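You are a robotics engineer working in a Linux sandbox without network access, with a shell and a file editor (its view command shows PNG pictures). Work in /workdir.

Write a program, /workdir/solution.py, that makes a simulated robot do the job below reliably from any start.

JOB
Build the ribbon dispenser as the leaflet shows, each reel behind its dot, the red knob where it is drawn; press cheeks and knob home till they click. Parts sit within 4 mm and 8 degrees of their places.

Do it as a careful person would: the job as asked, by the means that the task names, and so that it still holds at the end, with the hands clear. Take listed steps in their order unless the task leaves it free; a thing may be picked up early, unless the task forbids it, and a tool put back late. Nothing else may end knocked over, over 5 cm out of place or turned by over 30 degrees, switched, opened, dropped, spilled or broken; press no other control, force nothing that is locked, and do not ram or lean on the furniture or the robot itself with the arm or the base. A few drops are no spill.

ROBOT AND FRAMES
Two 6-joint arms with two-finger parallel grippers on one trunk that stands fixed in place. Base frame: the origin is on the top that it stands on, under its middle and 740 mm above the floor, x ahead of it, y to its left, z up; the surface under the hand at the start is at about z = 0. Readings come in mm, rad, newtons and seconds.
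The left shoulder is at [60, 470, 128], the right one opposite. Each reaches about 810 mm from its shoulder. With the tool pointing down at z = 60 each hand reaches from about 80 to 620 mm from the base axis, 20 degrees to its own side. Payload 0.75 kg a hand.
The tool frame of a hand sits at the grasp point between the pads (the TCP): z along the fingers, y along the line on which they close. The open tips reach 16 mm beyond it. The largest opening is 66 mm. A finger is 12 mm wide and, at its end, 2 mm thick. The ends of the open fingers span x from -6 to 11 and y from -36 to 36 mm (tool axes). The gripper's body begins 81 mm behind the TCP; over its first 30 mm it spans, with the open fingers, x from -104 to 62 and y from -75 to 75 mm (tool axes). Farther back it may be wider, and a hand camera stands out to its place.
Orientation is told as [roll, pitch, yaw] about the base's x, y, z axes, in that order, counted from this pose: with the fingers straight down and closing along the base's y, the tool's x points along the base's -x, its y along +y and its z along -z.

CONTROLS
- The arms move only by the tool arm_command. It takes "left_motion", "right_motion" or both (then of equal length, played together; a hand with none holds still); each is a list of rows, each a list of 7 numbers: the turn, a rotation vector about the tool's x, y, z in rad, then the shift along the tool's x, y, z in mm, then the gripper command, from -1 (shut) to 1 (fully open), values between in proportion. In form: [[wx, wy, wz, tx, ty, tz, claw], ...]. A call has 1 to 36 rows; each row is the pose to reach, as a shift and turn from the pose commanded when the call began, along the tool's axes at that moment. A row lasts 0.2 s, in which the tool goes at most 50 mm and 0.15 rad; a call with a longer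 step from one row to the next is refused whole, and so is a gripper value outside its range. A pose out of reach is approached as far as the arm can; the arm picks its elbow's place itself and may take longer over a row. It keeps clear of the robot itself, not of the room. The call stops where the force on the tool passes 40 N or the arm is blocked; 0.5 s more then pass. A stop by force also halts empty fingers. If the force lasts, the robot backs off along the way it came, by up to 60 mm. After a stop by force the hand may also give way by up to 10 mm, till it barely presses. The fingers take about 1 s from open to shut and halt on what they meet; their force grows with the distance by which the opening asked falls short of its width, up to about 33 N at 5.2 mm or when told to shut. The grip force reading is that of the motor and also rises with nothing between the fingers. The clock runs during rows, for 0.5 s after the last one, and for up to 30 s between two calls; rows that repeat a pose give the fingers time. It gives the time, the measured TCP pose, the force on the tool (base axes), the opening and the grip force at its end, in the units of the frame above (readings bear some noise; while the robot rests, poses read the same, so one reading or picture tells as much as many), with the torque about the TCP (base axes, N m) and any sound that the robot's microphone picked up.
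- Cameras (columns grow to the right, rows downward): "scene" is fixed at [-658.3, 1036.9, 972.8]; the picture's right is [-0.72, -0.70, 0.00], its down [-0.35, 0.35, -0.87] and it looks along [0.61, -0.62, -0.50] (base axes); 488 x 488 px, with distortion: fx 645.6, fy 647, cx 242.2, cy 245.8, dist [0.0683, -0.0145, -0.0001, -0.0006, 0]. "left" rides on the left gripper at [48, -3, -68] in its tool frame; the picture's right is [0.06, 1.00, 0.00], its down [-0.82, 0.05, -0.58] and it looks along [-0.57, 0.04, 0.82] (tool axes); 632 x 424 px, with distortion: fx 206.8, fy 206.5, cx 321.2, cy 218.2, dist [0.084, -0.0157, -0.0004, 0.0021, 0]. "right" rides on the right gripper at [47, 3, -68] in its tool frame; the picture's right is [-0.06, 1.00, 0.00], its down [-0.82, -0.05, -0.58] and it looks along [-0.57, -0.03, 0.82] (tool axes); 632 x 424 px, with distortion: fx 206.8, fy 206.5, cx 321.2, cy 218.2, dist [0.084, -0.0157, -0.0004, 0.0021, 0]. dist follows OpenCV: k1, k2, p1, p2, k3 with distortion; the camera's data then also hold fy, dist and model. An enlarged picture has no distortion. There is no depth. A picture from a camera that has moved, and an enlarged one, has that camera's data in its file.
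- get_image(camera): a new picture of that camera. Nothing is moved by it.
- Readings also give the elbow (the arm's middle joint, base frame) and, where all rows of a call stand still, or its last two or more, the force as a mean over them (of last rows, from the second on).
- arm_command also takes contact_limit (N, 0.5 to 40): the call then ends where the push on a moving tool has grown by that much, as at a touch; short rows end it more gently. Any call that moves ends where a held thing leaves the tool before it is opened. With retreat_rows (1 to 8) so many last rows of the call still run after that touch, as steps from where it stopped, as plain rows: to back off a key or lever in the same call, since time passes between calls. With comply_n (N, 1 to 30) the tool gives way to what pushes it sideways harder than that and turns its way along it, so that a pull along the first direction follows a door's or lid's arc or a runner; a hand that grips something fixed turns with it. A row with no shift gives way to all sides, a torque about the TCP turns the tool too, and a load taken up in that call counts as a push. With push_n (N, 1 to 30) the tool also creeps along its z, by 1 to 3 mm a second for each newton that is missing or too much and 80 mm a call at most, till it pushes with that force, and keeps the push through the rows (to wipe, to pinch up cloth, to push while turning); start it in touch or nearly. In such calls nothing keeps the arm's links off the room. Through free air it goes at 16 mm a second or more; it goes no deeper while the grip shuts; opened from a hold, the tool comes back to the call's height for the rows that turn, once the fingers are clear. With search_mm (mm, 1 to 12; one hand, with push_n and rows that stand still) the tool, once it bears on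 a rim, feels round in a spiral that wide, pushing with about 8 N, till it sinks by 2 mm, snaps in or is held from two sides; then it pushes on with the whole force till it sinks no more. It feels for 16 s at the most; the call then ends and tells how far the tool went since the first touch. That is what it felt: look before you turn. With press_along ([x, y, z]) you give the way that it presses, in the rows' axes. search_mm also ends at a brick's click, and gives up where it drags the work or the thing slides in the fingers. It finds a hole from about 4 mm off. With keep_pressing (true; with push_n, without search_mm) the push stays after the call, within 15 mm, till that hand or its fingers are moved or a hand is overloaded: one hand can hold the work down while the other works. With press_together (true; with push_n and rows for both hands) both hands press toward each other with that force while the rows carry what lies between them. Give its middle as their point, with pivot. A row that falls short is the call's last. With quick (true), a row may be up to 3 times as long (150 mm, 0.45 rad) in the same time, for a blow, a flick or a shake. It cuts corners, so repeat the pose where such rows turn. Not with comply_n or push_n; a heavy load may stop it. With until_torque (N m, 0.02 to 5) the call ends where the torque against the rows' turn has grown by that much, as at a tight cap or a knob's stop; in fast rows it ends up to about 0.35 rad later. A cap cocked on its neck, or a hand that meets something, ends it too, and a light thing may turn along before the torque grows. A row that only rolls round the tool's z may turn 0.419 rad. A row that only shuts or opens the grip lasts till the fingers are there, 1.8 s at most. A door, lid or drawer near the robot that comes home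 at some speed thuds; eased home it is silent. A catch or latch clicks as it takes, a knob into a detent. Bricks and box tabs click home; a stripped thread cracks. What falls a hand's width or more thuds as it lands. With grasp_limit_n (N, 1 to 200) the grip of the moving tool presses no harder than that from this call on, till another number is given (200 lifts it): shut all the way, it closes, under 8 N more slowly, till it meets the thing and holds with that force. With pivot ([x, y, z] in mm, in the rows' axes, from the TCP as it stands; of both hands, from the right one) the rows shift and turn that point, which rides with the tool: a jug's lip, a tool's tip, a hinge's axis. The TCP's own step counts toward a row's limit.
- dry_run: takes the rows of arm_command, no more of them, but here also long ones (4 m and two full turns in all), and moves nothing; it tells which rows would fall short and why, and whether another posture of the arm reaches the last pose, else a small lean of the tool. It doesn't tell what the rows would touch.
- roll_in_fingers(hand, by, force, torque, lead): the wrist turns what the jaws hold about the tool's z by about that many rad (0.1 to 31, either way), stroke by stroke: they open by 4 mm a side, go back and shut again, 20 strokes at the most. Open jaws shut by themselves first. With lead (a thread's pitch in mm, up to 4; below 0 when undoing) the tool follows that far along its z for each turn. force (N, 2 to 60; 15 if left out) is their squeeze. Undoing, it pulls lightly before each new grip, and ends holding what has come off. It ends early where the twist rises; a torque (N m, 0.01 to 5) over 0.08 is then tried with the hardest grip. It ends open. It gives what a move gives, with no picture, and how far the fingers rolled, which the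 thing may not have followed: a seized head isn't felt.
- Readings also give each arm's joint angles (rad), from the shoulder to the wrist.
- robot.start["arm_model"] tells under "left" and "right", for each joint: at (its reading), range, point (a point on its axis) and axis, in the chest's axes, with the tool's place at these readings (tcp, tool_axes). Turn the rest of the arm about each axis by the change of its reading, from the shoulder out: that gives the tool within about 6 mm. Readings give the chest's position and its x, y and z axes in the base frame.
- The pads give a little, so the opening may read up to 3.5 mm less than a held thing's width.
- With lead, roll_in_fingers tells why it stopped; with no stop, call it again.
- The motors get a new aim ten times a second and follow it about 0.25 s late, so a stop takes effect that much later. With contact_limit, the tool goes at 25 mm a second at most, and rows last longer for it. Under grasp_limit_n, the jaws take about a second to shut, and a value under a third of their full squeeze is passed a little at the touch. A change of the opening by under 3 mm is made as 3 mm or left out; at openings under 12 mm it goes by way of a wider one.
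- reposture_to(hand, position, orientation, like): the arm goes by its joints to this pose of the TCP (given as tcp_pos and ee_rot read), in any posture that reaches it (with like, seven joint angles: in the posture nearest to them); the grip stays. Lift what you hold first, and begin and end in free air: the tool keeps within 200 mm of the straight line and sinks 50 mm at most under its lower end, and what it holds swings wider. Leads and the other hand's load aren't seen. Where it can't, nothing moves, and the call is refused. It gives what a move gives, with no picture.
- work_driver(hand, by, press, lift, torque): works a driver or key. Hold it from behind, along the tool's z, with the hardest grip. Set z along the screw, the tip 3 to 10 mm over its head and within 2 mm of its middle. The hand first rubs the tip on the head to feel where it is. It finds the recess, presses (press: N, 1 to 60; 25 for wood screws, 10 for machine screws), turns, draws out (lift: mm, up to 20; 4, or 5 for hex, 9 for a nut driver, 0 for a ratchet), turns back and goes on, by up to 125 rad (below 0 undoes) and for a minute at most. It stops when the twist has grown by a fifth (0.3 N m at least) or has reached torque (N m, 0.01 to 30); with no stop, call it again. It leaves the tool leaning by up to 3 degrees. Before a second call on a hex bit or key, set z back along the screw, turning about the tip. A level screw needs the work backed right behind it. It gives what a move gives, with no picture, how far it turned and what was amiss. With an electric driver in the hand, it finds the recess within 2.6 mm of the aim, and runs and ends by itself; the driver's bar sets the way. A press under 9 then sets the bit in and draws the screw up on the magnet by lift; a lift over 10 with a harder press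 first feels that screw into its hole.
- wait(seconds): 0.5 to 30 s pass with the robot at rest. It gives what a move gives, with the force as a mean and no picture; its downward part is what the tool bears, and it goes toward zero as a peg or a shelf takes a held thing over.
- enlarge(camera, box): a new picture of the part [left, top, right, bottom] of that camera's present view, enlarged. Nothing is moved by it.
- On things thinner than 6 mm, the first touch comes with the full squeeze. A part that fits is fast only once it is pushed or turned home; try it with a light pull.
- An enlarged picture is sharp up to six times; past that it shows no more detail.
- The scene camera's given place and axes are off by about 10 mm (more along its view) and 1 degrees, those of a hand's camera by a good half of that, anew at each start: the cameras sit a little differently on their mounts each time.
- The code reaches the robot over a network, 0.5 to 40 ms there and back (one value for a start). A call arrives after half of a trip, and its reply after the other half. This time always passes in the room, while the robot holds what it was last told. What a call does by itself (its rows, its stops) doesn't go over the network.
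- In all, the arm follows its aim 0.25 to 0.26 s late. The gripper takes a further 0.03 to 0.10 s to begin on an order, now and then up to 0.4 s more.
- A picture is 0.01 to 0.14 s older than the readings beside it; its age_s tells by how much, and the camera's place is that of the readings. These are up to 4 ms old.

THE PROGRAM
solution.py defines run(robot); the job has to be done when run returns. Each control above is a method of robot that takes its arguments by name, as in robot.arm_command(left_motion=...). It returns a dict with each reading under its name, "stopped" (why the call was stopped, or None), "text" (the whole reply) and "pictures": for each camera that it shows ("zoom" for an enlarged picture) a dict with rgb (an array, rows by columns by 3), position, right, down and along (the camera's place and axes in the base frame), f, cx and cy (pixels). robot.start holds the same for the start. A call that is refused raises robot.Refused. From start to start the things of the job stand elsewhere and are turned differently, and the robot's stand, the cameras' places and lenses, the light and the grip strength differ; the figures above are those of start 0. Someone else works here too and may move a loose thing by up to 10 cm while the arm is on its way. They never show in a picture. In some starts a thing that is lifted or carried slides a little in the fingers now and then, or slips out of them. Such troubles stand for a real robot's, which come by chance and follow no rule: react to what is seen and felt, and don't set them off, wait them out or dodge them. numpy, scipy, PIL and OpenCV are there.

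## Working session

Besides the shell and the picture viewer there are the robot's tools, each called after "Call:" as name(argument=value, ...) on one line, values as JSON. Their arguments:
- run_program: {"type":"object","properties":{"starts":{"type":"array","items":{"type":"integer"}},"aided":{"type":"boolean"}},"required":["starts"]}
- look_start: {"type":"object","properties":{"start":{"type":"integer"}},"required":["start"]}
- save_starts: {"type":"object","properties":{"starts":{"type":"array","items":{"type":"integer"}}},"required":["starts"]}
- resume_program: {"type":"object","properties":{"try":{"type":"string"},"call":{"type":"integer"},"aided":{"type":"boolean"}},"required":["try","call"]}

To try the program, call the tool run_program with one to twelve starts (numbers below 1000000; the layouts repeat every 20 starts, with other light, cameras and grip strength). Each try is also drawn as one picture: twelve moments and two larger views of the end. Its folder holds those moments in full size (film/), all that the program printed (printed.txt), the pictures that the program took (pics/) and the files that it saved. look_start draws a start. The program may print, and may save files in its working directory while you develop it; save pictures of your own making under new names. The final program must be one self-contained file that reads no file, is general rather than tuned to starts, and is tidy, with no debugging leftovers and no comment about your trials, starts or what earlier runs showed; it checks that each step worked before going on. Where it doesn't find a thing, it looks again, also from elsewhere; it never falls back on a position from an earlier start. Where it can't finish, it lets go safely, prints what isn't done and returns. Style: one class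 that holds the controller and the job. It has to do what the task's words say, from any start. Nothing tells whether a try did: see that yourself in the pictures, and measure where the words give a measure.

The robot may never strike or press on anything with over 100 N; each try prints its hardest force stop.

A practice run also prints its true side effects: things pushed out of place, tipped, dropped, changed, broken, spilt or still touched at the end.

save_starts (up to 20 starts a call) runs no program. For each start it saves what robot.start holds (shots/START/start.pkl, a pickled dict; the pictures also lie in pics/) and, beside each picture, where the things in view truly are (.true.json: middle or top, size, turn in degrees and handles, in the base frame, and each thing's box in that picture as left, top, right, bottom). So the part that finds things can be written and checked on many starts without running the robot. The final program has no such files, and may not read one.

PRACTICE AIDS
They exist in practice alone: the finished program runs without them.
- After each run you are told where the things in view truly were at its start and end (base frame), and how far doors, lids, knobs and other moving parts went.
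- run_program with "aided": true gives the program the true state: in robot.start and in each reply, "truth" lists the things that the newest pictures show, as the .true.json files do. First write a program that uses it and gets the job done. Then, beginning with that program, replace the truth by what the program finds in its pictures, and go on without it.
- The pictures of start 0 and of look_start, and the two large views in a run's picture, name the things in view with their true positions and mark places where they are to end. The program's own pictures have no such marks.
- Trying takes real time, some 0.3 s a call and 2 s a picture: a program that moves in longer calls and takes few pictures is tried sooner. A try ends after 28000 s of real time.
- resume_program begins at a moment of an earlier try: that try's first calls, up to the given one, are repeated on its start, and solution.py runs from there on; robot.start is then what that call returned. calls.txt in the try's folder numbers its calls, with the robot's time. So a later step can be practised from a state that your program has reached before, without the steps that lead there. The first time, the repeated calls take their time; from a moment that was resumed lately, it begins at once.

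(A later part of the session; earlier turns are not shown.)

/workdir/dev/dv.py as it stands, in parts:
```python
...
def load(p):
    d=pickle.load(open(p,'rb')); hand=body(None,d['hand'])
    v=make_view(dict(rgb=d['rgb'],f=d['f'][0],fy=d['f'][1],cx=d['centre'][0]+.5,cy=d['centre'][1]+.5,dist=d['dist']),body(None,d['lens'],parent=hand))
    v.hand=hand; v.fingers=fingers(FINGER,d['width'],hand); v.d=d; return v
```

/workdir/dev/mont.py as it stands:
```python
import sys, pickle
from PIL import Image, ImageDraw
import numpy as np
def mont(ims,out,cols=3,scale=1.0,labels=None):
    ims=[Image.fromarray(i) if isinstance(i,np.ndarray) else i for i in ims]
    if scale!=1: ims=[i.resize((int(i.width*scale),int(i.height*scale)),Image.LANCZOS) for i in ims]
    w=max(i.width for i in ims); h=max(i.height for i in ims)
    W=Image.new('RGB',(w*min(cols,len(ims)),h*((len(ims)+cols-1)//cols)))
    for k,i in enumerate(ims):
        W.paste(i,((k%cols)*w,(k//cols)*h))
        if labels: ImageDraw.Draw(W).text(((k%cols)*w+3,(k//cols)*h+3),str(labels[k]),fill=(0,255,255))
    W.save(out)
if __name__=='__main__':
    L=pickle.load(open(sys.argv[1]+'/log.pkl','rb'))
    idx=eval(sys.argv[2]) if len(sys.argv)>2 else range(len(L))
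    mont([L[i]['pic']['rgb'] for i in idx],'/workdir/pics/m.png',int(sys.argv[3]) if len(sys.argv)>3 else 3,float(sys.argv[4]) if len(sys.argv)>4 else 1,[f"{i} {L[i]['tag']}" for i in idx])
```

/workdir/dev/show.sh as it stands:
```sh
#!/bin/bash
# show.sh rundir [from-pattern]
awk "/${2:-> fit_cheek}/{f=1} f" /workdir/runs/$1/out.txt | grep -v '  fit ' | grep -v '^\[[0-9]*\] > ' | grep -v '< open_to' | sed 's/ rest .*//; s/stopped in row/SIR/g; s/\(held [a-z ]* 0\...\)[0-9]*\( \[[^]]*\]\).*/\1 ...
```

Call:
run_program(starts=[40,41,42,43,44,45,46,47,48,49])

```text
start 40: the program ran to its end; ended at 712 s after 441 calls; force stops 0; side effects: none; picture: runs/023_start40/film.png
truly, at the start (base frame, mm): dispenser base middle [252.0, -36.0, 14.0], turned -88.0 degrees; satin reel middle [421.0, -168.0, 36.0], turned 180.0 degrees; satin reel middle [421.0, -56.0, 36.0], turned 180.0 degrees; satin reel middle [421.0, -224.0, 36.0], turned 180.0 degrees; satin reel middle [421.0, -112.0, 36.0], turned 180.0 degrees; dispenser rod middle [395.0, 183.0, 27.0], turned 0.0 degrees; end cheek middle [474.0, 161.0, 39.0], turned -90.0 degrees; end cheek middle [474.0, 86.0, 39.0], turned -90.0 degrees; rod knob middle [483.0, 316.0, 19.0], turned 104.0 degrees; reel rack middle [420.0, -140.0, 8.0], turned -90.0 degrees; parts board middle [441.0, 182.0, 14.0], turned -90.0 degrees; dispenser leaflet middle [635.0, -18.0, 133.0], turned -90.0 degrees
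truly, at the end (base frame, mm): dispenser base middle [243.0, 5.0, 14.0], turned -90.0 degrees; satin reel middle [246.0, 69.0, 48.0], turned 0.0 degrees; satin reel middle [246.0, 26.0, 48.0], turned -180.0 degrees; satin reel middle [246.0, -15.0, 48.0], turned -180.0 degrees; satin reel middle [246.0, -58.0, 48.0], turned -180.0 degrees; dispenser rod middle [247.0, 9.0, 47.0], turned 0.0 degrees; end cheek middle [246.0, 107.0, 39.0], turned -90.0 degrees; end cheek middle [247.0, -97.0, 39.0], turned -90.0 degrees; rod knob middle [482.0, 317.0, 19.0], turned 104.0 degrees; teal t-shirt middle [331.0, 573.0, 36.0], its own corners (two of the hem, then the upper outer ends) [[335.0, 494.0, 5.0], [327.0, 566.0, 5.0], [429.0, 622.0, 5.0], [254.0, 518.0, 5.0]], the middle of its top edge [354.0, 657.0, 9.0], 20% lying open; checked napkin middle [309.0, -584.0, 20.0], its own corners [[237.0, -535.0, 1.0], [278.0, -643.0, 1.0], [277.0, -620.0, 38.0], [365.0, -463.0, 3.0]], 22% lying open; washing tub middle [340.0, 570.0, 35.0], turned 0.0 degrees; parts board middle [441.0, 182.0, 14.0], turned -90.0 degrees; reel rack middle [420.0, -140.0, 8.0], turned -90.0 degrees
Setback: the knob is out of reach.
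Setback: the knob is out of reach.
Setback: the knob is out of reach.
Setback: the knob is out of reach.
Setback: the knob is out of reach.
Setback: the knob is out of reach.
Not done: ['knob']

start 41: the program ran to its end; ended at 832 s after 494 calls; force stops 0; side effects: none; picture: runs/023_start41/film.png
truly, at the start (base frame, mm): dispenser base middle [228.0, -83.0, 14.0], turned 68.0 degrees; satin reel middle [421.0, -218.0, 36.0], turned -180.0 degrees; satin reel middle [421.0, -106.0, 36.0], turned -180.0 degrees; satin reel middle [421.0, -274.0, 36.0], turned -180.0 degrees; satin reel middle [421.0, -162.0, 36.0], turned -180.0 degrees; dispenser rod middle [379.0, 138.0, 27.0], turned -2.0 degrees; end cheek middle [457.0, 114.0, 39.0], turned -92.0 degrees; end cheek middle [454.0, 39.0, 39.0], turned -92.0 degrees; rod knob middle [466.0, 157.0, 19.0], turned 0.0 degrees; reel rack middle [420.0, -190.0, 8.0], turned -90.0 degrees; parts board middle [425.0, 135.0, 14.0], turned -92.0 degrees; dispenser leaflet middle [626.0, -26.0, 133.0], turned -92.0 degrees; teal t-shirt middle [330.0, 523.0, 36.0], its own corners (two of the hem, then the upper outer ends) [[335.0, 444.0, 5.0], [327.0, 516.0, 5.0], [429.0, 572.0, 5.0], [254.0, 468.0, 5.0]], the middle of its top edge [353.0, 607.0, 9.0], 20% lying open; washing tub middle [340.0, 520.0, 35.0], turned 0.0 degrees
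truly, at the end (base frame, mm): dispenser base middle [215.0, -34.0, 14.0], turned -88.0 degrees; satin reel middle [218.0, 29.0, 48.0], turned -178.0 degrees; satin reel middle [218.0, -14.0, 48.0], turned -179.0 degrees; satin reel middle [219.0, -55.0, 48.0], turned -178.0 degrees; satin reel middle [221.0, -97.0, 48.0], turned -178.0 degrees; dispenser rod middle [218.0, -31.0, 47.0], turned 1.0 degrees; end cheek middle [216.0, 68.0, 39.0], turned 92.0 degrees; end cheek middle [222.0, -136.0, 39.0], turned -88.0 degrees; rod knob middle [221.0, -153.0, 47.0], turned -179.0 degrees; teal t-shirt middle [330.0, 523.0, 36.0], its own corners (two of the hem, then the upper outer ends) [[335.0, 444.0, 5.0], [327.0, 516.0, 5.0], [429.0, 572.0, 5.0], [254.0, 468.0, 5.0]], the middle of its top edge [353.0, 607.0, 9.0], 20% lying open; washing tub middle [340.0, 520.0, 35.0], turned 0.0 degrees; checked napkin middle [309.0, -633.0, 20.0], its own corners [[237.0, -584.0, 1.0], [278.0, -693.0, 1.0], [277.0, -669.0, 38.0], [365.0, -513.0, 3.0]], 22% lying open; reel rack middle [420.0, -190.0, 8.0], turned -90.0 degrees; parts board middle [424.0, 136.0, 14.0], turned -92.0 degrees
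Setback: a part has slipped from the fingers.
Not done: []

start 42: the program ran to its end; ended at 1013 s after 599 calls; force stops 0; side effects: none; picture: runs/023_start42/film.png
truly, at the start (base frame, mm): dispenser base middle [218.0, -37.0, 14.0], turned -150.0 degrees; satin reel middle [421.0, -218.0, 36.0], turned 180.0 degrees; satin reel middle [421.0, -106.0, 36.0], turned 180.0 degrees; satin reel middle [421.0, -274.0, 36.0], turned 180.0 degrees; satin reel middle [421.0, -162.0, 36.0], turned 180.0 degrees; dispenser rod middle [384.0, 141.0, 27.0], turned 0.0 degrees; end cheek middle [463.0, 120.0, 39.0], turned -90.0 degrees; end cheek middle [463.0, 45.0, 39.0], turned -90.0 degrees; rod knob middle [483.0, 189.0, 19.0], turned -2.0 degrees; reel rack middle [420.0, -190.0, 8.0], turned -90.0 degrees; parts board middle [430.0, 140.0, 14.0], turned -90.0 degrees; dispenser leaflet middle [630.0, -37.0, 133.0], turned -89.0 degrees; teal t-shirt middle [331.0, 523.0, 36.0], its own corners (two of the hem, then the upper outer ends) [[335.0, 444.0, 5.0], [327.0, 516.0, 5.0], [429.0, 572.0, 5.0], [254.0, 468.0, 5.0]], the middle of its top edge [354.0, 607.0, 9.0], 20% lying open; washing tub middle [340.0, 520.0, 35.0], turned 0.0 degrees
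truly, at the end (base frame, mm): dispenser base middle [239.0, -29.0, 14.0], turned -90.0 degrees; satin reel middle [244.0, 34.0, 48.0], turned -180.0 degrees; satin reel middle [242.0, -9.0, 48.0], turned 180.0 degrees; satin reel middle [242.0, -51.0, 48.0], turned -180.0 degrees; satin reel middle [243.0, -93.0, 48.0], turned -180.0 degrees; dispenser rod middle [243.0, -26.0, 47.0], turned 0.0 degrees; end cheek middle [242.0, 73.0, 39.0], turned 90.0 degrees; end cheek middle [243.0, -131.0, 39.0], turned -90.0 degrees; rod knob middle [243.0, -148.0, 47.0], turned -180.0 degrees; teal t-shirt middle [331.0, 523.0, 36.0], its own corners (two of the hem, then the upper outer ends) [[335.0, 444.0, 5.0], [327.0, 516.0, 5.0], [429.0, 572.0, 5.0], [254.0, 468.0, 5.0]], the middle of its top edge [354.0, 607.0, 9.0], 20% lying open; washing tub middle [340.0, 520.0, 35.0], turned 0.0 degrees; checked napkin middle [309.0, -634.0, 20.0], its own corners [[237.0, -585.0, 1.0], [278.0, -693.0, 1.0], [277.0, -670.0, 38.0], [365.0, -513.0, 3.0]], 22% lying open; reel rack middle [420.0, -190.0, 8.0], turned -90.0 degrees; parts board middle [429.0, 141.0, 14.0], turned -90.0 degrees
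Setback: a part has slipped from the fingers.
Setback: the knob has not clicked.
Setback: the knob has not clicked.
Setback: the knob has not clicked.
Not done: []

start 43: the program ran to its end; ended at 1036 s after 508 calls; force stops 0; side effects: none; picture: runs/023_start43/film.png
truly, at the start (base frame, mm): dispenser base middle [235.0, -66.0, 14.0], turned -124.0 degrees; satin reel middle [421.0, -168.0, 36.0], turned -180.0 degrees; satin reel middle [421.0, -56.0, 36.0], turned -180.0 degrees; satin reel middle [421.0, -224.0, 36.0], turned -180.0 degrees; satin reel middle [421.0, -112.0, 36.0], turned -180.0 degrees; dispenser rod middle [382.0, 192.0, 27.0], turned 0.0 degrees; end cheek middle [461.0, 171.0, 39.0], turned -90.0 degrees; end cheek middle [460.0, 96.0, 39.0], turned -90.0 degrees; rod knob middle [463.0, 207.0, 19.0], turned 154.0 degrees; parts board middle [428.0, 191.0, 14.0], turned -90.0 degrees; reel rack middle [420.0, -140.0, 8.0], turned -90.0 degrees; dispenser leaflet middle [631.0, -3.0, 133.0], turned -92.0 degrees; teal t-shirt middle [330.0, 573.0, 36.0], its own corners (two of the hem, then the upper outer ends) [[335.0, 494.0, 5.0], [327.0, 566.0, 5.0], [429.0, 622.0, 5.0], [254.0, 518.0, 5.0]], the middle of its top edge [353.0, 657.0, 9.0], 20% lying open; washing tub middle [340.0, 570.0, 35.0], turned 0.0 degrees
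truly, at the end (base frame, mm): dispenser base middle [232.0, 1.0, 14.0], turned -90.0 degrees; satin reel middle [421.0, -168.0, 36.0], turned -180.0 degrees; satin reel middle [236.0, 21.0, 48.0], turned 179.0 degrees; satin reel middle [235.0, -19.0, 48.0], turned 180.0 degrees; satin reel middle [236.0, 64.0, 48.0], turned 0.0 degrees; dispenser rod middle [382.0, 192.0, 27.0], turned 0.0 degrees; end cheek middle [236.0, 103.0, 39.0], turned 90.0 degrees; end cheek middle [236.0, -101.0, 39.0], turned -90.0 degrees; rod knob middle [463.0, 207.0, 19.0], turned 154.0 degrees; teal t-shirt middle [330.0, 573.0, 36.0], its own corners (two of the hem, then the upper outer ends) [[335.0, 494.0, 5.0], [327.0, 566.0, 5.0], [429.0, 622.0, 5.0], [254.0, 518.0, 5.0]], the middle of its top edge [353.0, 657.0, 9.0], 20% lying open; checked napkin middle [309.0, -583.0, 20.0], its own corners [[237.0, -534.0, 1.0], [278.0, -643.0, 1.0], [277.0, -619.0, 38.0], [365.0, -463.0, 3.0]], 22% lying open; washing tub middle [340.0, 570.0, 35.0], turned 0.0 degrees; parts board middle [428.0, 191.0, 14.0], turned -90.0 degrees; reel rack middle [420.0, -140.0, 8.0], turned -90.0 degrees
Setback: a part has slipped from the fingers.
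Setback: the purple cheek is not where it was.
Setback: the purple reel is not to be seen lying loose.
Setback: the purple reel is not to be seen lying loose.
Setback: the purple reel is not to be seen lying loose.
Setback: the purple reel is not to be seen lying loose.
Not done: ['purple reel', 'rod', 'knob']

start 44: the program ran to its end; ended at 793 s after 467 calls; force stops 0; side effects: none; picture: runs/023_start44/film.png
truly, at the start (base frame, mm): dispenser base middle [217.0, 68.0, 14.0], turned -109.0 degrees; satin reel middle [421.0, -218.0, 36.0], turned 180.0 degrees; satin reel middle [421.0, -106.0, 36.0], turned 180.0 degrees; satin reel middle [421.0, -274.0, 36.0], turned 180.0 degrees; satin reel middle [421.0, -162.0, 36.0], turned 180.0 degrees; dispenser rod middle [387.0, 132.0, 27.0], turned 3.0 degrees; end cheek middle [467.0, 115.0, 39.0], turned -87.0 degrees; end cheek middle [471.0, 40.0, 39.0], turned -87.0 degrees; rod knob middle [463.0, 200.0, 19.0], turned 93.0 degrees; parts board middle [433.0, 134.0, 14.0], turned -87.0 degrees; reel rack middle [420.0, -190.0, 8.0], turned -90.0 degrees; dispenser leaflet middle [629.0, -42.0, 133.0], turned -89.0 degrees; teal t-shirt middle [331.0, 523.0, 36.0], its own corners (two of the hem, then the upper outer ends) [[335.0, 444.0, 5.0], [327.0, 516.0, 5.0], [429.0, 572.0, 5.0], [254.0, 468.0, 5.0]], the middle of its top edge [354.0, 607.0, 9.0], 20% lying open; washing tub middle [340.0, 520.0, 35.0], turned 0.0 degrees
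truly, at the end (base frame, mm): dispenser base middle [240.0, -29.0, 14.0], turned -90.0 degrees; satin reel middle [244.0, 33.0, 48.0], turned 180.0 degrees; satin reel middle [243.0, -8.0, 48.0], turned -180.0 degrees; satin reel middle [245.0, -49.0, 48.0], turned -180.0 degrees; satin reel middle [244.0, -92.0, 48.0], turned -180.0 degrees; dispenser rod middle [244.0, -25.0, 47.0], turned 0.0 degrees; end cheek middle [243.0, 73.0, 39.0], turned 90.0 degrees; end cheek middle [244.0, -131.0, 39.0], turned -90.0 degrees; rod knob middle [245.0, -148.0, 47.0], turned -180.0 degrees; teal t-shirt middle [331.0, 523.0, 36.0], its own corners (two of the hem, then the upper outer ends) [[335.0, 444.0, 5.0], [327.0, 516.0, 5.0], [429.0, 572.0, 5.0], [254.0, 468.0, 5.0]], the middle of its top edge [354.0, 607.0, 9.0], 20% lying open; washing tub middle [340.0, 520.0, 35.0], turned 0.0 degrees; checked napkin middle [309.0, -634.0, 20.0], its own corners [[237.0, -585.0, 1.0], [278.0, -693.0, 1.0], [277.0, -670.0, 38.0], [365.0, -513.0, 3.0]], 22% lying open; reel rack middle [420.0, -190.0, 8.0], turned -90.0 degrees; parts board middle [433.0, 134.0, 14.0], turned -87.0 degrees
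Not done: []

start 45: the program ran to its end; ended at 997 s after 580 calls; force stops 0; side effects: none; picture: runs/023_start45/film.png
truly, at the start (base frame, mm): dispenser base middle [224.0, -115.0, 14.0], turned 92.0 degrees; satin reel middle [421.0, -168.0, 36.0], turned -180.0 degrees; satin reel middle [421.0, -56.0, 36.0], turned -180.0 degrees; satin reel middle [421.0, -224.0, 36.0], turned -180.0 degrees; satin reel middle [421.0, -112.0, 36.0], turned -180.0 degrees; dispenser rod middle [384.0, 191.0, 27.0], turned 0.0 degrees; end cheek middle [463.0, 170.0, 39.0], turned -90.0 degrees; end cheek middle [463.0, 95.0, 39.0], turned -90.0 degrees; rod knob middle [482.0, 347.0, 14.0], turned -82.0 degrees; reel rack middle [420.0, -140.0, 8.0], turned -90.0 degrees; parts board middle [430.0, 190.0, 14.0], turned -90.0 degrees; dispenser leaflet middle [628.0, -18.0, 133.0], turned -88.0 degrees; teal t-shirt middle [330.0, 573.0, 36.0], its own corners (two of the hem, then the upper outer ends) [[335.0, 494.0, 5.0], [327.0, 566.0, 5.0], [429.0, 622.0, 5.0], [254.0, 518.0, 5.0]], the middle of its top edge [353.0, 657.0, 9.0], 20% lying open
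truly, at the end (base frame, mm): dispenser base middle [241.0, 1.0, 14.0], turned -90.0 degrees; satin reel middle [244.0, 64.0, 48.0], turned 0.0 degrees; satin reel middle [246.0, 23.0, 48.0], turned -180.0 degrees; satin reel middle [245.0, -20.0, 48.0], turned 180.0 degrees; satin reel middle [244.0, -61.0, 48.0], turned -180.0 degrees; dispenser rod middle [245.0, 5.0, 47.0], turned 0.0 degrees; end cheek middle [244.0, 103.0, 39.0], turned 90.0 degrees; end cheek middle [245.0, -101.0, 39.0], turned -90.0 degrees; rod knob middle [246.0, -118.0, 47.0], turned 0.0 degrees; teal t-shirt middle [330.0, 573.0, 36.0], its own corners (two of the hem, then the upper outer ends) [[335.0, 494.0, 5.0], [327.0, 566.0, 5.0], [429.0, 622.0, 5.0], [254.0, 518.0, 5.0]], the middle of its top edge [353.0, 657.0, 9.0], 20% lying open; checked napkin middle [309.0, -583.0, 20.0], its own corners [[237.0, -534.0, 1.0], [278.0, -643.0, 1.0], [277.0, -619.0, 38.0], [365.0, -463.0, 3.0]], 22% lying open; washing tub middle [340.0, 570.0, 35.0], turned 0.0 degrees; parts board middle [443.0, 199.0, 14.0], turned -86.0 degrees; reel rack middle [420.0, -140.0, 8.0], turned -90.0 degrees
Setback: the rod is not in the fingers.
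Setback: the rod is not in the fingers.
Setback: the rod is not where it was.
Not done: []

start 46: the program ran to its end; ended at 686 s after 432 calls; force stops 0; side effects: none; picture: runs/023_start46/film.png
truly, at the start (base frame, mm): dispenser base middle [218.0, -69.0, 14.0], turned -102.0 degrees; satin reel middle [421.0, -318.0, 36.0], turned -180.0 degrees; satin reel middle [421.0, -206.0, 36.0], turned -180.0 degrees; satin reel middle [421.0, -374.0, 36.0], turned -180.0 degrees; satin reel middle [421.0, -262.0, 36.0], turned -180.0 degrees; dispenser rod middle [377.0, 35.0, 27.0], turned 4.0 degrees; end cheek middle [457.0, 19.0, 39.0], turned -86.0 degrees; end cheek middle [462.0, -56.0, 39.0], turned -86.0 degrees; rod knob middle [463.0, 176.0, 19.0], turned -169.0 degrees; parts board middle [422.0, 37.0, 14.0], turned -86.0 degrees; reel rack middle [420.0, -290.0, 8.0], turned -90.0 degrees; dispenser leaflet middle [622.0, -143.0, 133.0], turned -88.0 degrees; teal t-shirt middle [330.0, 423.0, 36.0], its own corners (two of the hem, then the upper outer ends) [[335.0, 344.0, 5.0], [327.0, 416.0, 5.0], [429.0, 472.0, 5.0], [254.0, 368.0, 5.0]], the middle of its top edge [354.0, 507.0, 9.0], 20% lying open; washing tub middle [340.0, 420.0, 35.0], turned 0.0 degrees
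truly, at the end (base frame, mm): dispenser base middle [240.0, -90.0, 14.0], turned -90.0 degrees; satin reel middle [242.0, -28.0, 48.0], turned 0.0 degrees; satin reel middle [243.0, -69.0, 48.0], turned -180.0 degrees; satin reel middle [243.0, -112.0, 48.0], turned 180.0 degrees; satin reel middle [243.0, -154.0, 48.0], turned -180.0 degrees; dispenser rod middle [244.0, -87.0, 47.0], turned 0.0 degrees; end cheek middle [243.0, 12.0, 39.0], turned -90.0 degrees; end cheek middle [244.0, -192.0, 39.0], turned -90.0 degrees; rod knob middle [243.0, -209.0, 47.0], turned 0.0 degrees; teal t-shirt middle [330.0, 423.0, 36.0], its own corners (two of the hem, then the upper outer ends) [[335.0, 344.0, 5.0], [327.0, 416.0, 5.0], [429.0, 472.0, 5.0], [254.0, 368.0, 5.0]], the middle of its top edge [354.0, 507.0, 9.0], 20% lying open; washing tub middle [340.0, 420.0, 35.0], turned 0.0 degrees; reel rack middle [420.0, -290.0, 8.0], turned -90.0 degrees; checked napkin middle [309.0, -733.0, 20.0], its own corners [[237.0, -684.0, 1.0], [278.0, -793.0, 1.0], [277.0, -769.0, 38.0], [365.0, -613.0, 3.0]], 22% lying open
Not done: []

start 47: the program ran to its end; ended at 716 s after 428 calls; force stops 0; side effects: none; picture: runs/023_start47/film.png
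truly, at the start (base frame, mm): dispenser base middle [238.0, -223.0, 14.0], turned -167.0 degrees; satin reel middle [421.0, -318.0, 36.0], turned 180.0 degrees; satin reel middle [421.0, -206.0, 36.0], turned 180.0 degrees; satin reel middle [421.0, -374.0, 36.0], turned 180.0 degrees; satin reel middle [421.0, -262.0, 36.0], turned 180.0 degrees; dispenser rod middle [383.0, 40.0, 27.0], turned -2.0 degrees; end cheek middle [461.0, 16.0, 39.0], turned -92.0 degrees; end cheek middle [458.0, -59.0, 39.0], turned -92.0 degrees; rod knob middle [477.0, 163.0, 19.0], turned -109.0 degrees; reel rack middle [420.0, -290.0, 8.0], turned -90.0 degrees; parts board middle [429.0, 37.0, 14.0], turned -92.0 degrees; dispenser leaflet middle [629.0, -161.0, 133.0], turned -89.0 degrees
truly, at the end (base frame, mm): dispenser base middle [237.0, -88.0, 14.0], turned -90.0 degrees; satin reel middle [241.0, -24.0, 48.0], turned -180.0 degrees; satin reel middle [239.0, -66.0, 48.0], turned -180.0 degrees; satin reel middle [240.0, -108.0, 48.0], turned -180.0 degrees; satin reel middle [240.0, -151.0, 48.0], turned -180.0 degrees; dispenser rod middle [239.0, -84.0, 47.0], turned 0.0 degrees; end cheek middle [239.0, 14.0, 39.0], turned -90.0 degrees; end cheek middle [241.0, -190.0, 39.0], turned -90.0 degrees; rod knob middle [322.0, 40.0, 11.0], turned 164.0 degrees; teal t-shirt middle [331.0, 423.0, 36.0], its own corners (two of the hem, then the upper outer ends) [[335.0, 344.0, 5.0], [327.0, 416.0, 5.0], [429.0, 472.0, 5.0], [254.0, 368.0, 5.0]], the middle of its top edge [354.0, 507.0, 9.0], 20% lying open; washing tub middle [340.0, 420.0, 35.0], turned 0.0 degrees; reel rack middle [420.0, -290.0, 8.0], turned -90.0 degrees; checked napkin middle [309.0, -734.0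, 20.0], its own corners [[237.0, -685.0, 1.0], [278.0, -793.0, 1.0], [277.0, -770.0, 38.0], [365.0, -613.0, 3.0]], 22% lying open
Setback: the pink cheek is not where it was.
Setback: a part has slipped from the fingers.
Setback: the knob is out of reach.
Setback: the knob is out of reach.
Setback: the knob is out of reach.
Setback: the knob is out of reach.
Not done: ['knob']

start 48: the program ran to its end; ended at 774 s after 468 calls; force stops 0; side effects: none; picture: runs/023_start48/film.png
truly, at the start (base frame, mm): dispenser base middle [237.0, -108.0, 14.0], turned -104.0 degrees; satin reel middle [421.0, -268.0, 36.0], turned 180.0 degrees; satin reel middle [421.0, -156.0, 36.0], turned 180.0 degrees; satin reel middle [421.0, -324.0, 36.0], turned 180.0 degrees; satin reel middle [421.0, -212.0, 36.0], turned 180.0 degrees; dispenser rod middle [394.0, 88.0, 27.0], turned -1.0 degrees; end cheek middle [472.0, 65.0, 39.0], turned -91.0 degrees; end cheek middle [471.0, -10.0, 39.0], turned -91.0 degrees; rod knob middle [482.0, 109.0, 19.0], turned -166.0 degrees; parts board middle [440.0, 86.0, 14.0], turned -91.0 degrees; reel rack middle [420.0, -240.0, 8.0], turned -90.0 degrees; dispenser leaflet middle [628.0, -100.0, 133.0], turned -89.0 degrees; teal t-shirt middle [331.0, 473.0, 36.0], its own corners (two of the hem, then the upper outer ends) [[335.0, 394.0, 5.0], [327.0, 466.0, 5.0], [429.0, 522.0, 5.0], [254.0, 418.0, 5.0]], the middle of its top edge [354.0, 557.0, 9.0], 20% lying open; washing tub middle [340.0, 470.0, 35.0], turned 0.0 degrees
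truly, at the end (base frame, mm): dispenser base middle [241.0, -63.0, 14.0], turned -91.0 degrees; satin reel middle [246.0, 0.0, 48.0], turned 179.0 degrees; satin reel middle [244.0, -42.0, 48.0], turned 179.0 degrees; satin reel middle [244.0, -84.0, 48.0], turned 180.0 degrees; satin reel middle [244.0, -125.0, 48.0], turned 180.0 degrees; dispenser rod middle [245.0, -60.0, 47.0], turned -1.0 degrees; end cheek middle [246.0, 39.0, 39.0], turned -91.0 degrees; end cheek middle [243.0, -165.0, 39.0], turned -91.0 degrees; rod knob middle [242.0, -183.0, 47.0], turned -1.0 degrees; teal t-shirt middle [331.0, 473.0, 36.0], its own corners (two of the hem, then the upper outer ends) [[335.0, 394.0, 5.0], [327.0, 466.0, 5.0], [429.0, 522.0, 5.0], [254.0, 418.0, 5.0]], the middle of its top edge [354.0, 557.0, 9.0], 20% lying open; washing tub middle [340.0, 470.0, 35.0], turned 0.0 degrees; reel rack middle [420.0, -240.0, 8.0], turned -90.0 degrees; checked napkin middle [309.0, -684.0, 20.0], its own corners [[237.0, -635.0, 1.0], [278.0, -743.0, 1.0], [277.0, -720.0, 38.0], [365.0, -563.0, 3.0]], 22% lying open; parts board middle [435.0, 78.0, 14.0], turned -92.0 degrees
Setback: the pink cheek is not in the fingers.
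Not done: []

start 49: the program ran to its end; ended at 1501 s after 654 calls; force stops 0; side effects: none; picture: runs/023_start49/film.png
truly, at the start (base frame, mm): dispenser base middle [234.0, -186.0, 14.0], turned 52.0 degrees; satin reel middle [421.0, -268.0, 36.0], turned 180.0 degrees; satin reel middle [421.0, -156.0, 36.0], turned 180.0 degrees; satin reel middle [421.0, -324.0, 36.0], turned 180.0 degrees; satin reel middle [421.0, -212.0, 36.0], turned 180.0 degrees; dispenser rod middle [384.0, 91.0, 27.0], turned 0.0 degrees; end cheek middle [463.0, 70.0, 39.0], turned -90.0 degrees; end cheek middle [463.0, -5.0, 39.0], turned -90.0 degrees; rod knob middle [475.0, 183.0, 19.0], turned 27.0 degrees; reel rack middle [420.0, -240.0, 8.0], turned -90.0 degrees; parts board middle [430.0, 90.0, 14.0], turned -90.0 degrees; dispenser leaflet middle [627.0, 0.0, 133.0], turned -89.0 degrees; checked napkin middle [309.0, -684.0, 20.0], its own corners [[237.0, -635.0, 1.0], [278.0, -743.0, 1.0], [277.0, -720.0, 38.0], [365.0, -563.0, 3.0]], 22% lying open
truly, at the end (base frame, mm): dispenser base middle [219.0, -52.0, 14.0], turned -88.0 degrees; satin reel middle [221.0, 10.0, 48.0], turned -178.0 degrees; satin reel middle [221.0, -30.0, 48.0], turned -178.0 degrees; satin reel middle [224.0, -73.0, 48.0], turned -178.0 degrees; satin reel middle [225.0, -116.0, 48.0], turned -178.0 degrees; dispenser rod middle [222.0, -49.0, 47.0], turned 2.0 degrees; end cheek middle [218.0, 50.0, 39.0], turned -88.0 degrees; end cheek middle [227.0, -154.0, 39.0], turned -88.0 degrees; rod knob middle [226.0, -171.0, 47.0], turned -178.0 degrees; teal t-shirt middle [331.0, 473.0, 36.0], its own corners (two of the hem, then the upper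 outer ends) [[335.0, 394.0, 5.0], [327.0, 466.0, 5.0], [429.0, 522.0, 5.0], [254.0, 418.0, 5.0]], the middle of its top edge [354.0, 557.0, 9.0], 20% lying open; washing tub middle [340.0, 470.0, 35.0], turned 0.0 degrees; reel rack middle [420.0, -240.0, 8.0], turned -90.0 degrees; checked napkin middle [309.0, -684.0, 20.0], its own corners [[237.0, -635.0, 1.0], [278.0, -743.0, 1.0], [277.0, -720.0, 38.0], [365.0, -563.0, 3.0]], 22% lying open; parts board middle [430.0, 90.0, 14.0], turned -90.0 degrees
Setback: a part has slipped from the fingers.
Setback: the pink cheek is out of reach.
Setback: the pink cheek is not where it was.
Not done: []
```

View /workdir/runs/023_start46/film.png

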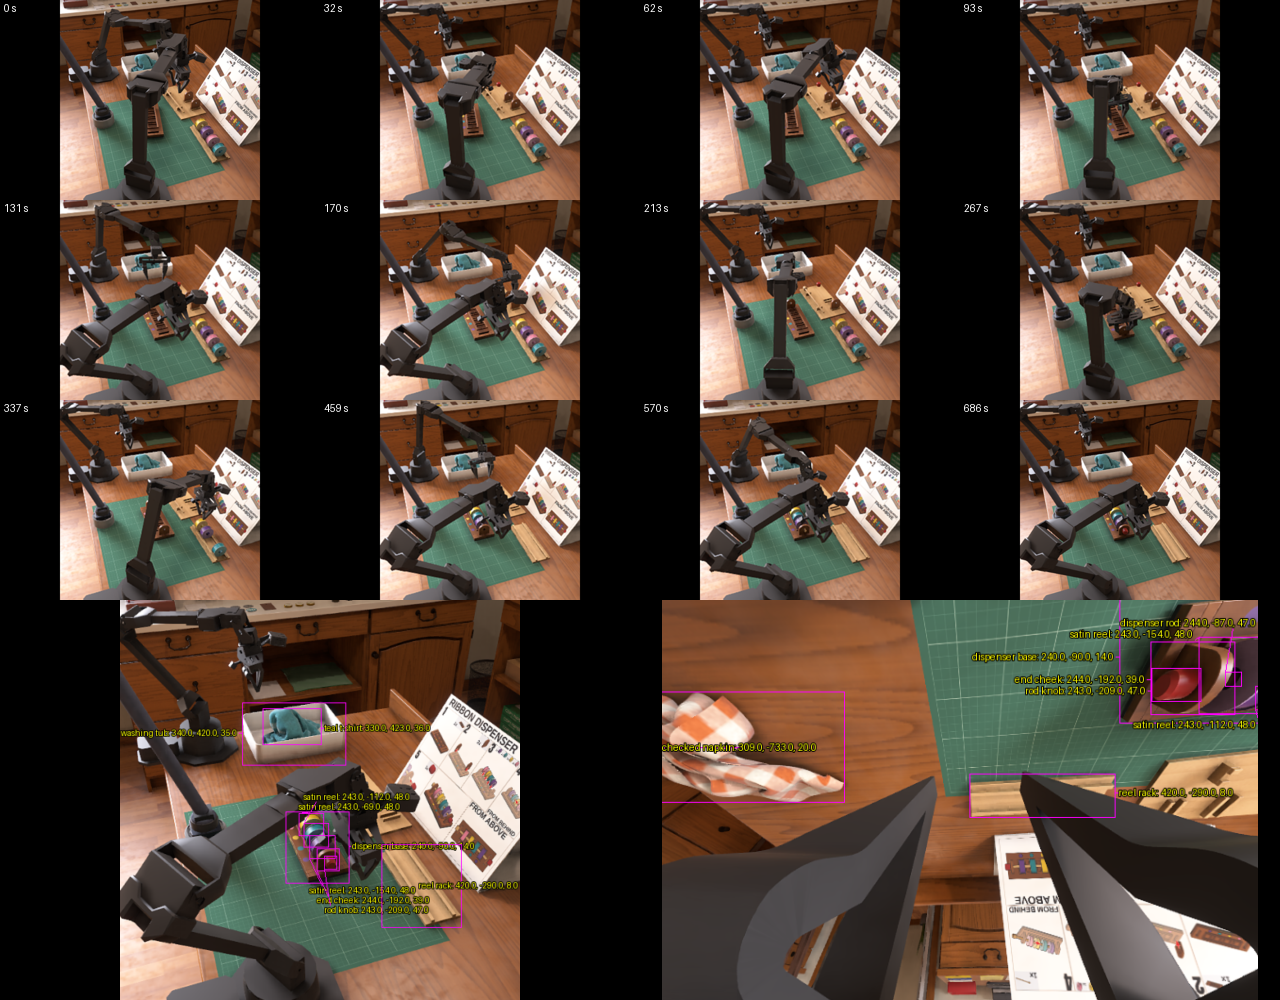

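```bash
cd /workdir/dev; for s in 40 47; do echo == $s; ./show.sh 023_start$s "> fit_knob" 170 | grep -v 'settle\|sight_base\|seat \|held ' | head -22; done; grep -h 'plan knob' ../runs/023_*/out.txt | sed 's/  */ /g' | cut -c1-170
```

```text
== 40
[395] spot knob 0.94 (482.0,308.9,26.8) z[ 0.01 0.01 -1. ] yaw 0.6
[395] !! route knob the knob is out of reach
[395] !! fetch knob the knob is out of reach
[395] !! fit_knob knob the knob is out of reach
[395] SETBACK the knob is out of reach
[400] STATE ['knob']
[403] spot knob 0.94 (482.6,308.5,26.0) z[ 0.01 0. -1. ] yaw -0.5
[403] !! route knob the knob is out of reach
[403] !! fetch knob the knob is out of reach
[403] !! fit_knob knob the knob is out of reach
[403] SETBACK the knob is out of reach
[408] STATE ['knob']
[411] spot knob 0.94 (482.3,308.7,26.3) z[ 0.01 -0. -1. ] yaw 0.3
[411] !! route knob the knob is out of reach
[411] !! fetch knob the knob is out of reach
[411] !! fit_knob knob the knob is out of reach
[411] SETBACK the knob is out of reach
[416] STATE ['knob']
[419] spot knob 0.94 (482.3,308.6,26.3) z[ 0.01 -0. -1. ] yaw -0.4
[419] !! route knob the knob is out of reach
[419] !! fetch knob the knob is out of reach
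[419] !! fit_knob knob the knob is out of reach
== 47
[372] spot knob 0.95 (482.2,161.2,7.6) z[-0.02 -0. 1. ] yaw -0.0
[372] plan knob False 4.23 left 24 (481.7,164.2,30.6) z[ 0.02 0. -1. ] yaw -90.0 (325.0,40.0,23.0) z[ 0. 0. -1.] yaw 180.0
[374] < resight left knob (480.2,161.2,8.7) z[-0.01 -0.01 1. ] yaw 90.0
[379] < resight left knob (480.1,161.1,9.2) z[-0.01 -0.01 1. ] yaw 90.0
[385] !! set_down left a part has slipped from the fingers
[385] !! fetch knob a part has slipped from the fingers
[385] !! fit_knob knob a part has slipped from the fingers
[385] SETBACK a part has slipped from the fingers
[394] STATE ['knob']
[397] spot knob 0.9 (325.8,38.8,18.5) z[ 0.02 0. -1. ] yaw -2.6
[397] !! route knob the knob is out of reach
[397] !! fetch knob the knob is out of reach
[397] !! fit_knob knob the knob is out of reach
[397] SETBACK the knob is out of reach
[401] STATE ['knob']
[405] spot knob 0.94 (325.8,39.4,18.1) z[ 0. 0.01 -1. ] yaw 0.3
[405] !! route knob the knob is out of reach
[405] !! fetch knob the knob is out of reach
[405] !! fit_knob knob the knob is out of reach
[405] SETBACK the knob is out of reach
[412] STATE ['knob']
[415] spot knob 0.94 (321.4,43.0,28.3) z[ 0.03 -0.02 -1. ] yaw -6.6
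[416] plan knob False 4.23 left 24 (467.3,164.4,31.2) z[ 0.02 0.01 -1. ] yaw -140.0 (325.0,40.0,23.0) z[ 0. 0. -1.] yaw 180.0
[439] plan knob True 1.23 right 24 (323.5,31.4,19.3) z[-0.1 0.56 -0.82] yaw 100.0 (226.2,-159.6,57.2) z[-0.13 0.81 -0.57] yaw -101.6
[392] plan knob False 4.34 left 24 (483.9,189.2,30.7) z[ 0.06 -0.25 -0.97] yaw 99.7 (322.0,-40.0,23.4) z[ 0.04 -0.26 -0.97] yaw 100.0
[411] plan knob True 1.21 right 24 (325.0,-48.2,19.3) z[-0.2 0.54 -0.82] yaw 110.0 (244.0,-158.2,57.6) z[-0. 0.82 -0.58] yaw -90.0
[510] plan knob True 0.38 right 24 (322.0,-48.9,23.7) z[ 0. 0.42 -0.91] yaw 90.0 (244.0,-157.8,56.7) z[-0. 0.42 -0.91] yaw 90.1
[396] plan knob False 4.21 left 24 (468.3,199.1,31.3) z[ 0.02 0. -1. ] yaw -140.0 (325.0,40.0,23.0) z[ 0. 0. -1.] yaw 180.0
[413] plan knob True 1.21 right 24 (325.0,31.8,19.3) z[-0.2 0.54 -0.82] yaw 110.0 (243.7,-157.8,56.8) z[-0. 0.82 -0.57] yaw -90.1
[512] plan knob False 3.46 left 24 (483.9,364.3,26.1) z[ 0.17 0.03 -0.98] yaw -89.2 (322.0,35.5,23.0) z[-0. -0. -1.] yaw 90.0
[532] plan knob True 0.42 right 24 (322.0,31.1,20.7) z[ 0. 0.42 -0.91] yaw 90.0 (246.0,-126.5,56.9) z[-0.16 0.42 -0.89] yaw 85.2
[360] plan knob False 4.21 left 24 (462.5,178.6,31.9) z[ 0.02 0.01 -1. ] yaw -150.0 (325.0,40.0,23.0) z[ 0. 0. -1.] yaw 180.0
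[380] plan knob True 1.21 right 24 (325.0,31.8,19.3) z[-0.2 0.54 -0.82] yaw 110.0 (241.4,-216.4,57.2) z[-0.01 0.82 -0.57] yaw -89.8
[372] plan knob False 4.23 left 24 (481.7,164.2,30.6) z[ 0.02 0. -1. ] yaw -90.0 (325.0,40.0,23.0) z[ 0. 0. -1.] yaw 180.0
[404] plan knob True 1.61 right 24 (476.2,98.9,29.9) z[ 0.55 0.45 -0.7 ] yaw -139.2 (244.5,-192.6,53.9) z[ 0.01 0.71 -0.71] yaw 89.2
[575] plan knob False 4.22 left 24 (477.4,184.5,30.8) z[ 0.02 0. -1. ] yaw 90.0 (325.0,40.0,23.0) z[ 0. 0. -1.] yaw 180.0
[597] plan knob True 1.22 right 24 (323.5,31.4,19.3) z[-0.1 0.56 -0.82] yaw 100.0 (233.5,-178.1,57.0) z[-0.05 0.82 -0.58] yaw -86.9
```

```bash
cd /workdir/dev && cat > crop.py <<'E'
import sys,pickle,cv2,numpy as np
from PIL import Image
from mont import mont
ims=[]
for a in sys.argv[1].split(','):
    d,n=a.split(':'); im=pickle.load(open(f'/workdir/runs/{d}/v{int(n):04d}.pkl','rb'))['rgb']
    ims.append(Image.fromarray(im))
mont(ims,'/workdir/pics/m.png',int(sys.argv[2]),float(sys.argv[3]) if len(sys.argv)>3 else 1)
E
python3 crop.py 023_start40:395,023_start47:397,023_start47:372,023_start42:510,023_start45:512,023_start42:512 3 0.8; grep -n 'spot knob' ../runs/023_start4[25]/out.txt | cut -c1-150
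```

```text
../runs/023_start42/out.txt:515:[392] spot knob 0.95 (484.3,189.4,7.3) z[-0.02 -0.01  1.  ] yaw -0.0
../runs/023_start45/out.txt:730:[512] spot knob 0.89 (486.0,349.6,14.9) z[-0.01  1.    0.03] yaw 91.1Traceback (most recent call last):
  File "/workdir/dev/crop.py", line 6, in <module>
    d,n=a.split(':'); im=pickle.load(open(f'/workdir/runs/{d}/v{int(n):04d}.pkl','rb'))['rgb']
                                     ~~~~^^^^^^^^^^^^^^^^^^^^^^^^^^^^^^^^^^^^^^^^^^^^^
FileNotFoundError: [Errno 2] No such file or directory: '/workdir/runs/023_start42/v0512.pkl'
```

View /workdir/pics/m.png

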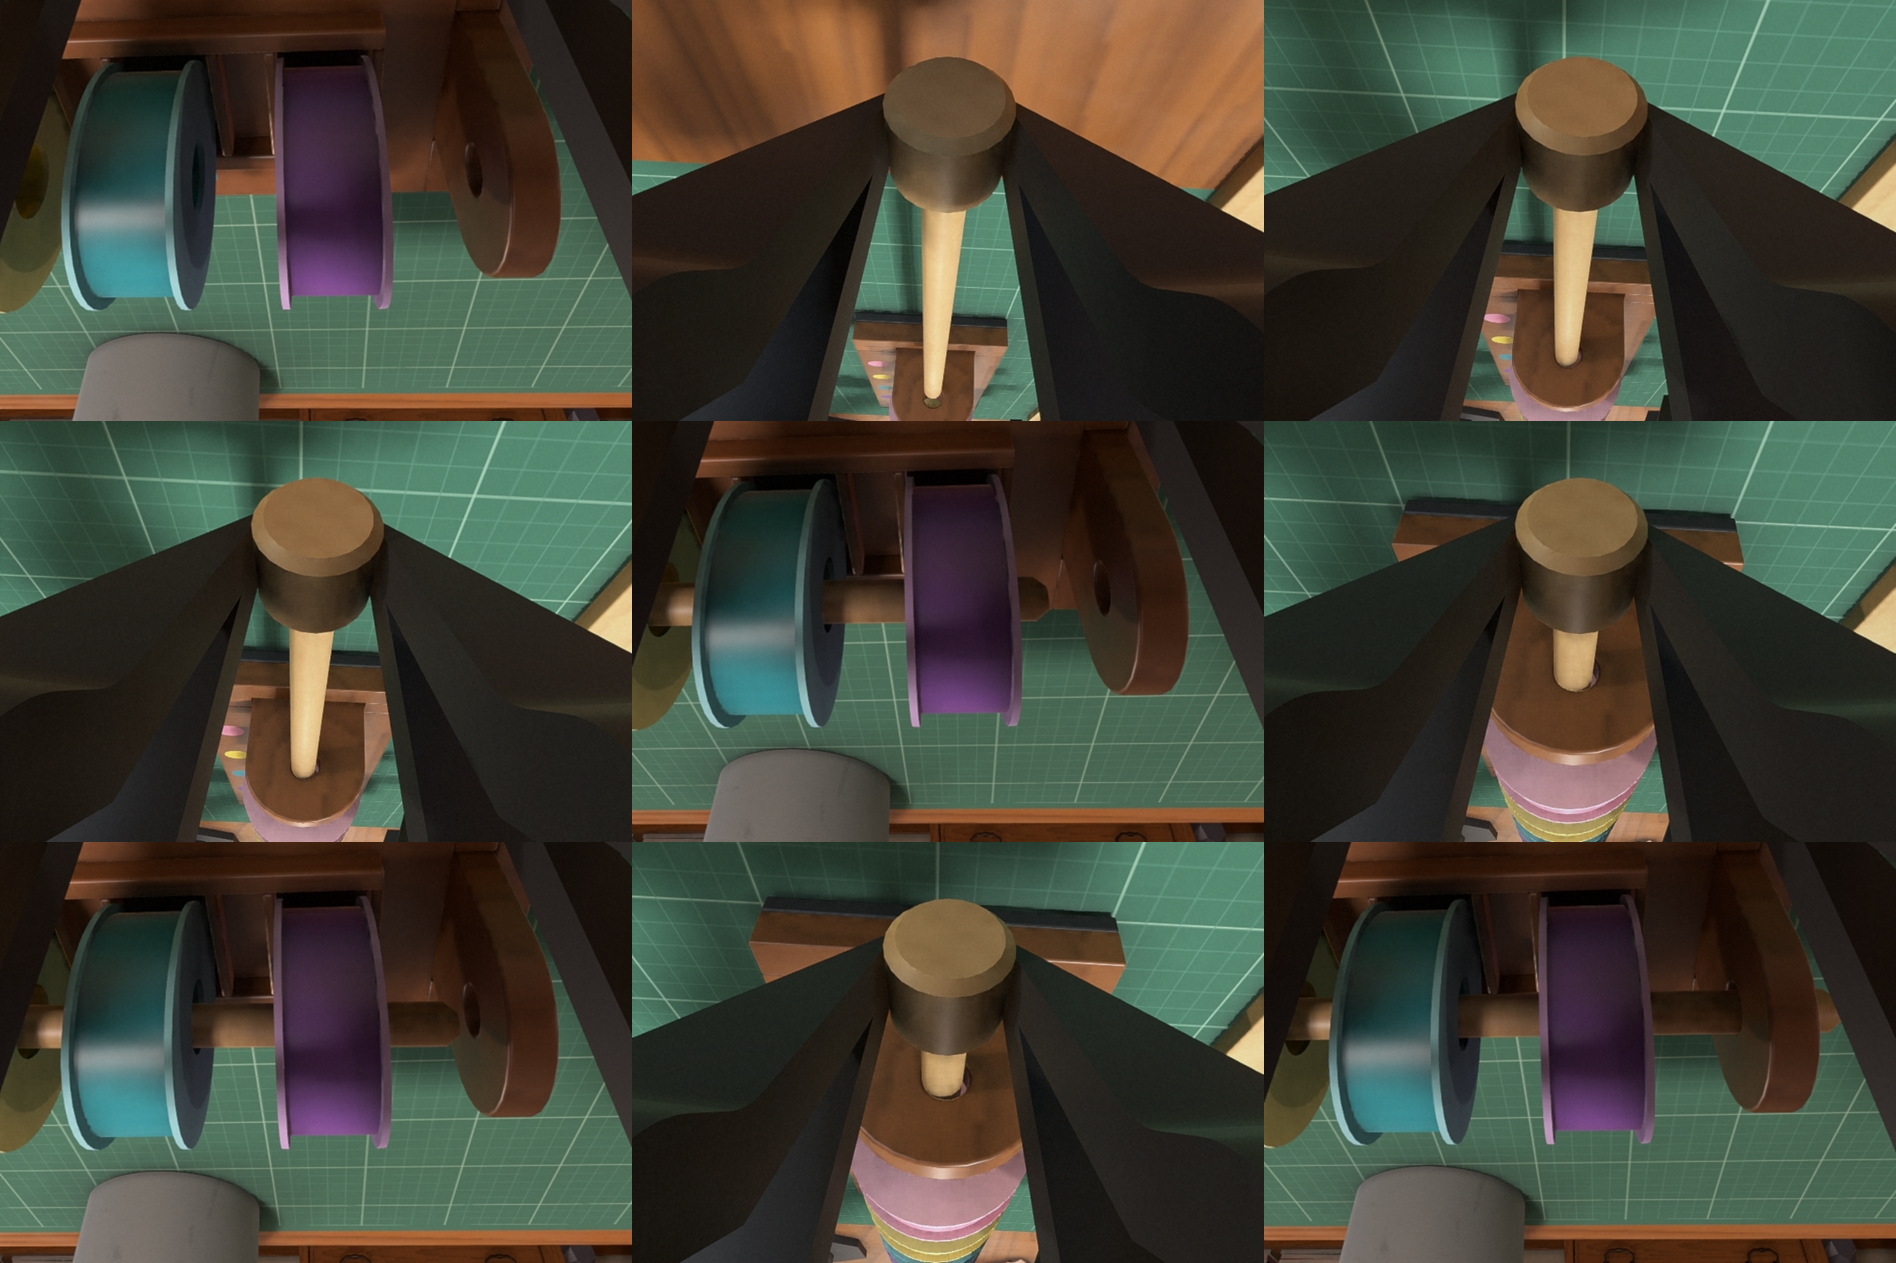

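```bash
cd /workdir/dev && ./show.sh 023_start42 "> fit_knob" 150 | grep -v 'settle\|sight_base\|seat [pyt]\|resight' | sed -n 5,75p; python3 crop.py 023_start40:395,023_start47:397,023_start47:372,023_start45:512 2 0.7
```

```text
[411] plan knob True 1.21 right 24 (325.0,-48.2,19.3) z[-0.2 0.54 -0.82] yaw 110.0 (244.0,-158.2,57.6) z[-0. 0.82 -0.58] yaw -90.0
[426] held knob 0.92 [-0.13 -0.71 -0.09 -0.38 0.07 -0.1 ]
[430] held knob 0.93 [-0.04 -0.82 -0.03 0.18 -0.02 0.12]
[433] seat rod 0.86 0.86 [ 0.01 0.72 0.12 -0.44 0.88 -0.18]
[439] held knob 0.93 [ 0.01 -0.3 0.01 -0.08 -0.01 -0.04]
[448] knob 4 [-0.16 -1.07 -0.43 10.61 0.05 -6.1 ] [ -2.4 -13.1 0.3] [-0.16 0.7 0.35 -3.98 2.01 -1.96] [-1.4 10.2 2.2]
[451] !! fit_knob knob the knob has not clicked
[451] SETBACK the knob has not clicked
[463] seat rod 0.26 0.87 [ 0. -0.43 -0.12 -0. 0.49 0.93]
[463] STATE ['knob']
[467] held knob 0.93 [ 0.3 -17.43 0.3 -1.91 -0.14 -1.36]
[470] seat rod 0.86 0.86 [ 0.01 0.71 0.11 -1.79 0.78 -0.53]
[478] held knob 0.94 [ 0.11 -0.13 0.16 -0.08 -0.09 -0.01]
[486] knob 4 [-0.33 -0.81 -0.43 12.07 0.94 -5.09] [ -3. -13.7 1.1] [-0.24 0.55 0.3 -4.85 2.84 0.22] [-0.6 9.2 2.9]
[489] !! fit_knob knob the knob has not clicked
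[489] SETBACK the knob has not clicked
[499] held knob 0.94 [ 0.03 -1.17 0.04 -0.07 -0.01 0.05]
[510] seat rod 0.25 0.84 [ 0. -0.35 -0.1 -0. 0.51 0.71]
[510] STATE ['knob']
[510] plan knob True 0.38 right 24 (322.0,-48.9,23.7) z[ 0. 0.42 -0.91] yaw 90.0 (244.0,-157.8,56.7) z[-0. 0.42 -0.91] yaw 90.1
[525] held knob 0.89 [-0. 0.73 0. -0.49 0.02 -1.19]
[528] held knob 0.88 [ 0.02 1.31 -0.05 0.24 0.02 -0.27]
[531] seat rod 0.87 0.87 [ 0.01 0.68 0.15 -2.42 0.28 -0.47]
[537] held knob 0.91 [ 0.08 1.15 -0.18 0.48 0.02 -0.46]
[546] knob 4 [-0.31 -0.79 -0.49 10.98 2.13 -4. ] [ -1.5 -11.4 0.9] [-0.28 0.56 -0.07 -4.78 -0.61 -2.29] [-2.4 7.8 1.2]
[549] !! fit_knob knob the knob has not clicked
[549] SETBACK the knob has not clicked
[562] seat rod 0.26 0.88 [-0. -0.33 -0.16 -0. 0.67 0.72]
[562] STATE ['knob']
[565] held knob 0.88 [ 0.02 1.02 -0.04 -0.86 -0.14 0.05]
[568] seat rod 0.84 0.84 [ 0.01 0.59 0.26 -2.31 0.68 -0.25]
[576] held knob 0.86 [ 0.02 -0.06 -0.05 0.02 0.02 0.01]
[585] knob 4 [-0.44 -0.51 -0.33 9.3 0.41 -1.01] [ -2.9 -11.3 2.9] [-0.5 0.35 0.06 -3.49 1.14 -4.1 ] [-0.9 6.9 0.9]
[586] knob 8 [ 0.03 0.18 -0.1 2.98 -0.88 1.1 ] [-0.6 -7.1 0.8] [-0.36 0.36 0.34 -2.83 1.2 -3.53] [ 0.3 6.4 -0.5]
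[587] knob 12 [-0.02 0.29 -0.25 2.58 -0.32 1.04] [-1.3 -9.2 -0.5] [-0.31 0.36 0.24 -2.63 1.4 -3.43] [ 0. 11.2 0. ]
[588] knob 16 [ 0.3 0.47 -0.2 2.06 0.1 1.51] [ -0.3 -13.1 0.5] [-0.31 0.36 0.24 -2.53 1.29 -3.33] [-1.2 16.3 -0.8]
[589] >> arm_command {} None heard: snap
[589] knob 20 [ 0.19 0.69 -0.27 1.45 0.03 1.58] [ -1.2 -16.5 -1. ] [-0.32 0.36 0.41 -2.34 1.48 -3.33] [-0.2 19.7 -0.4]
[598] seat rod 0.25 0.84 [ 0. -0.45 -0.17 -0. 0.41 0.83]
[598] seat knob 0.69 0.69 [ 0. 0.23 0.13 -0.02 0.67 0.13]
```

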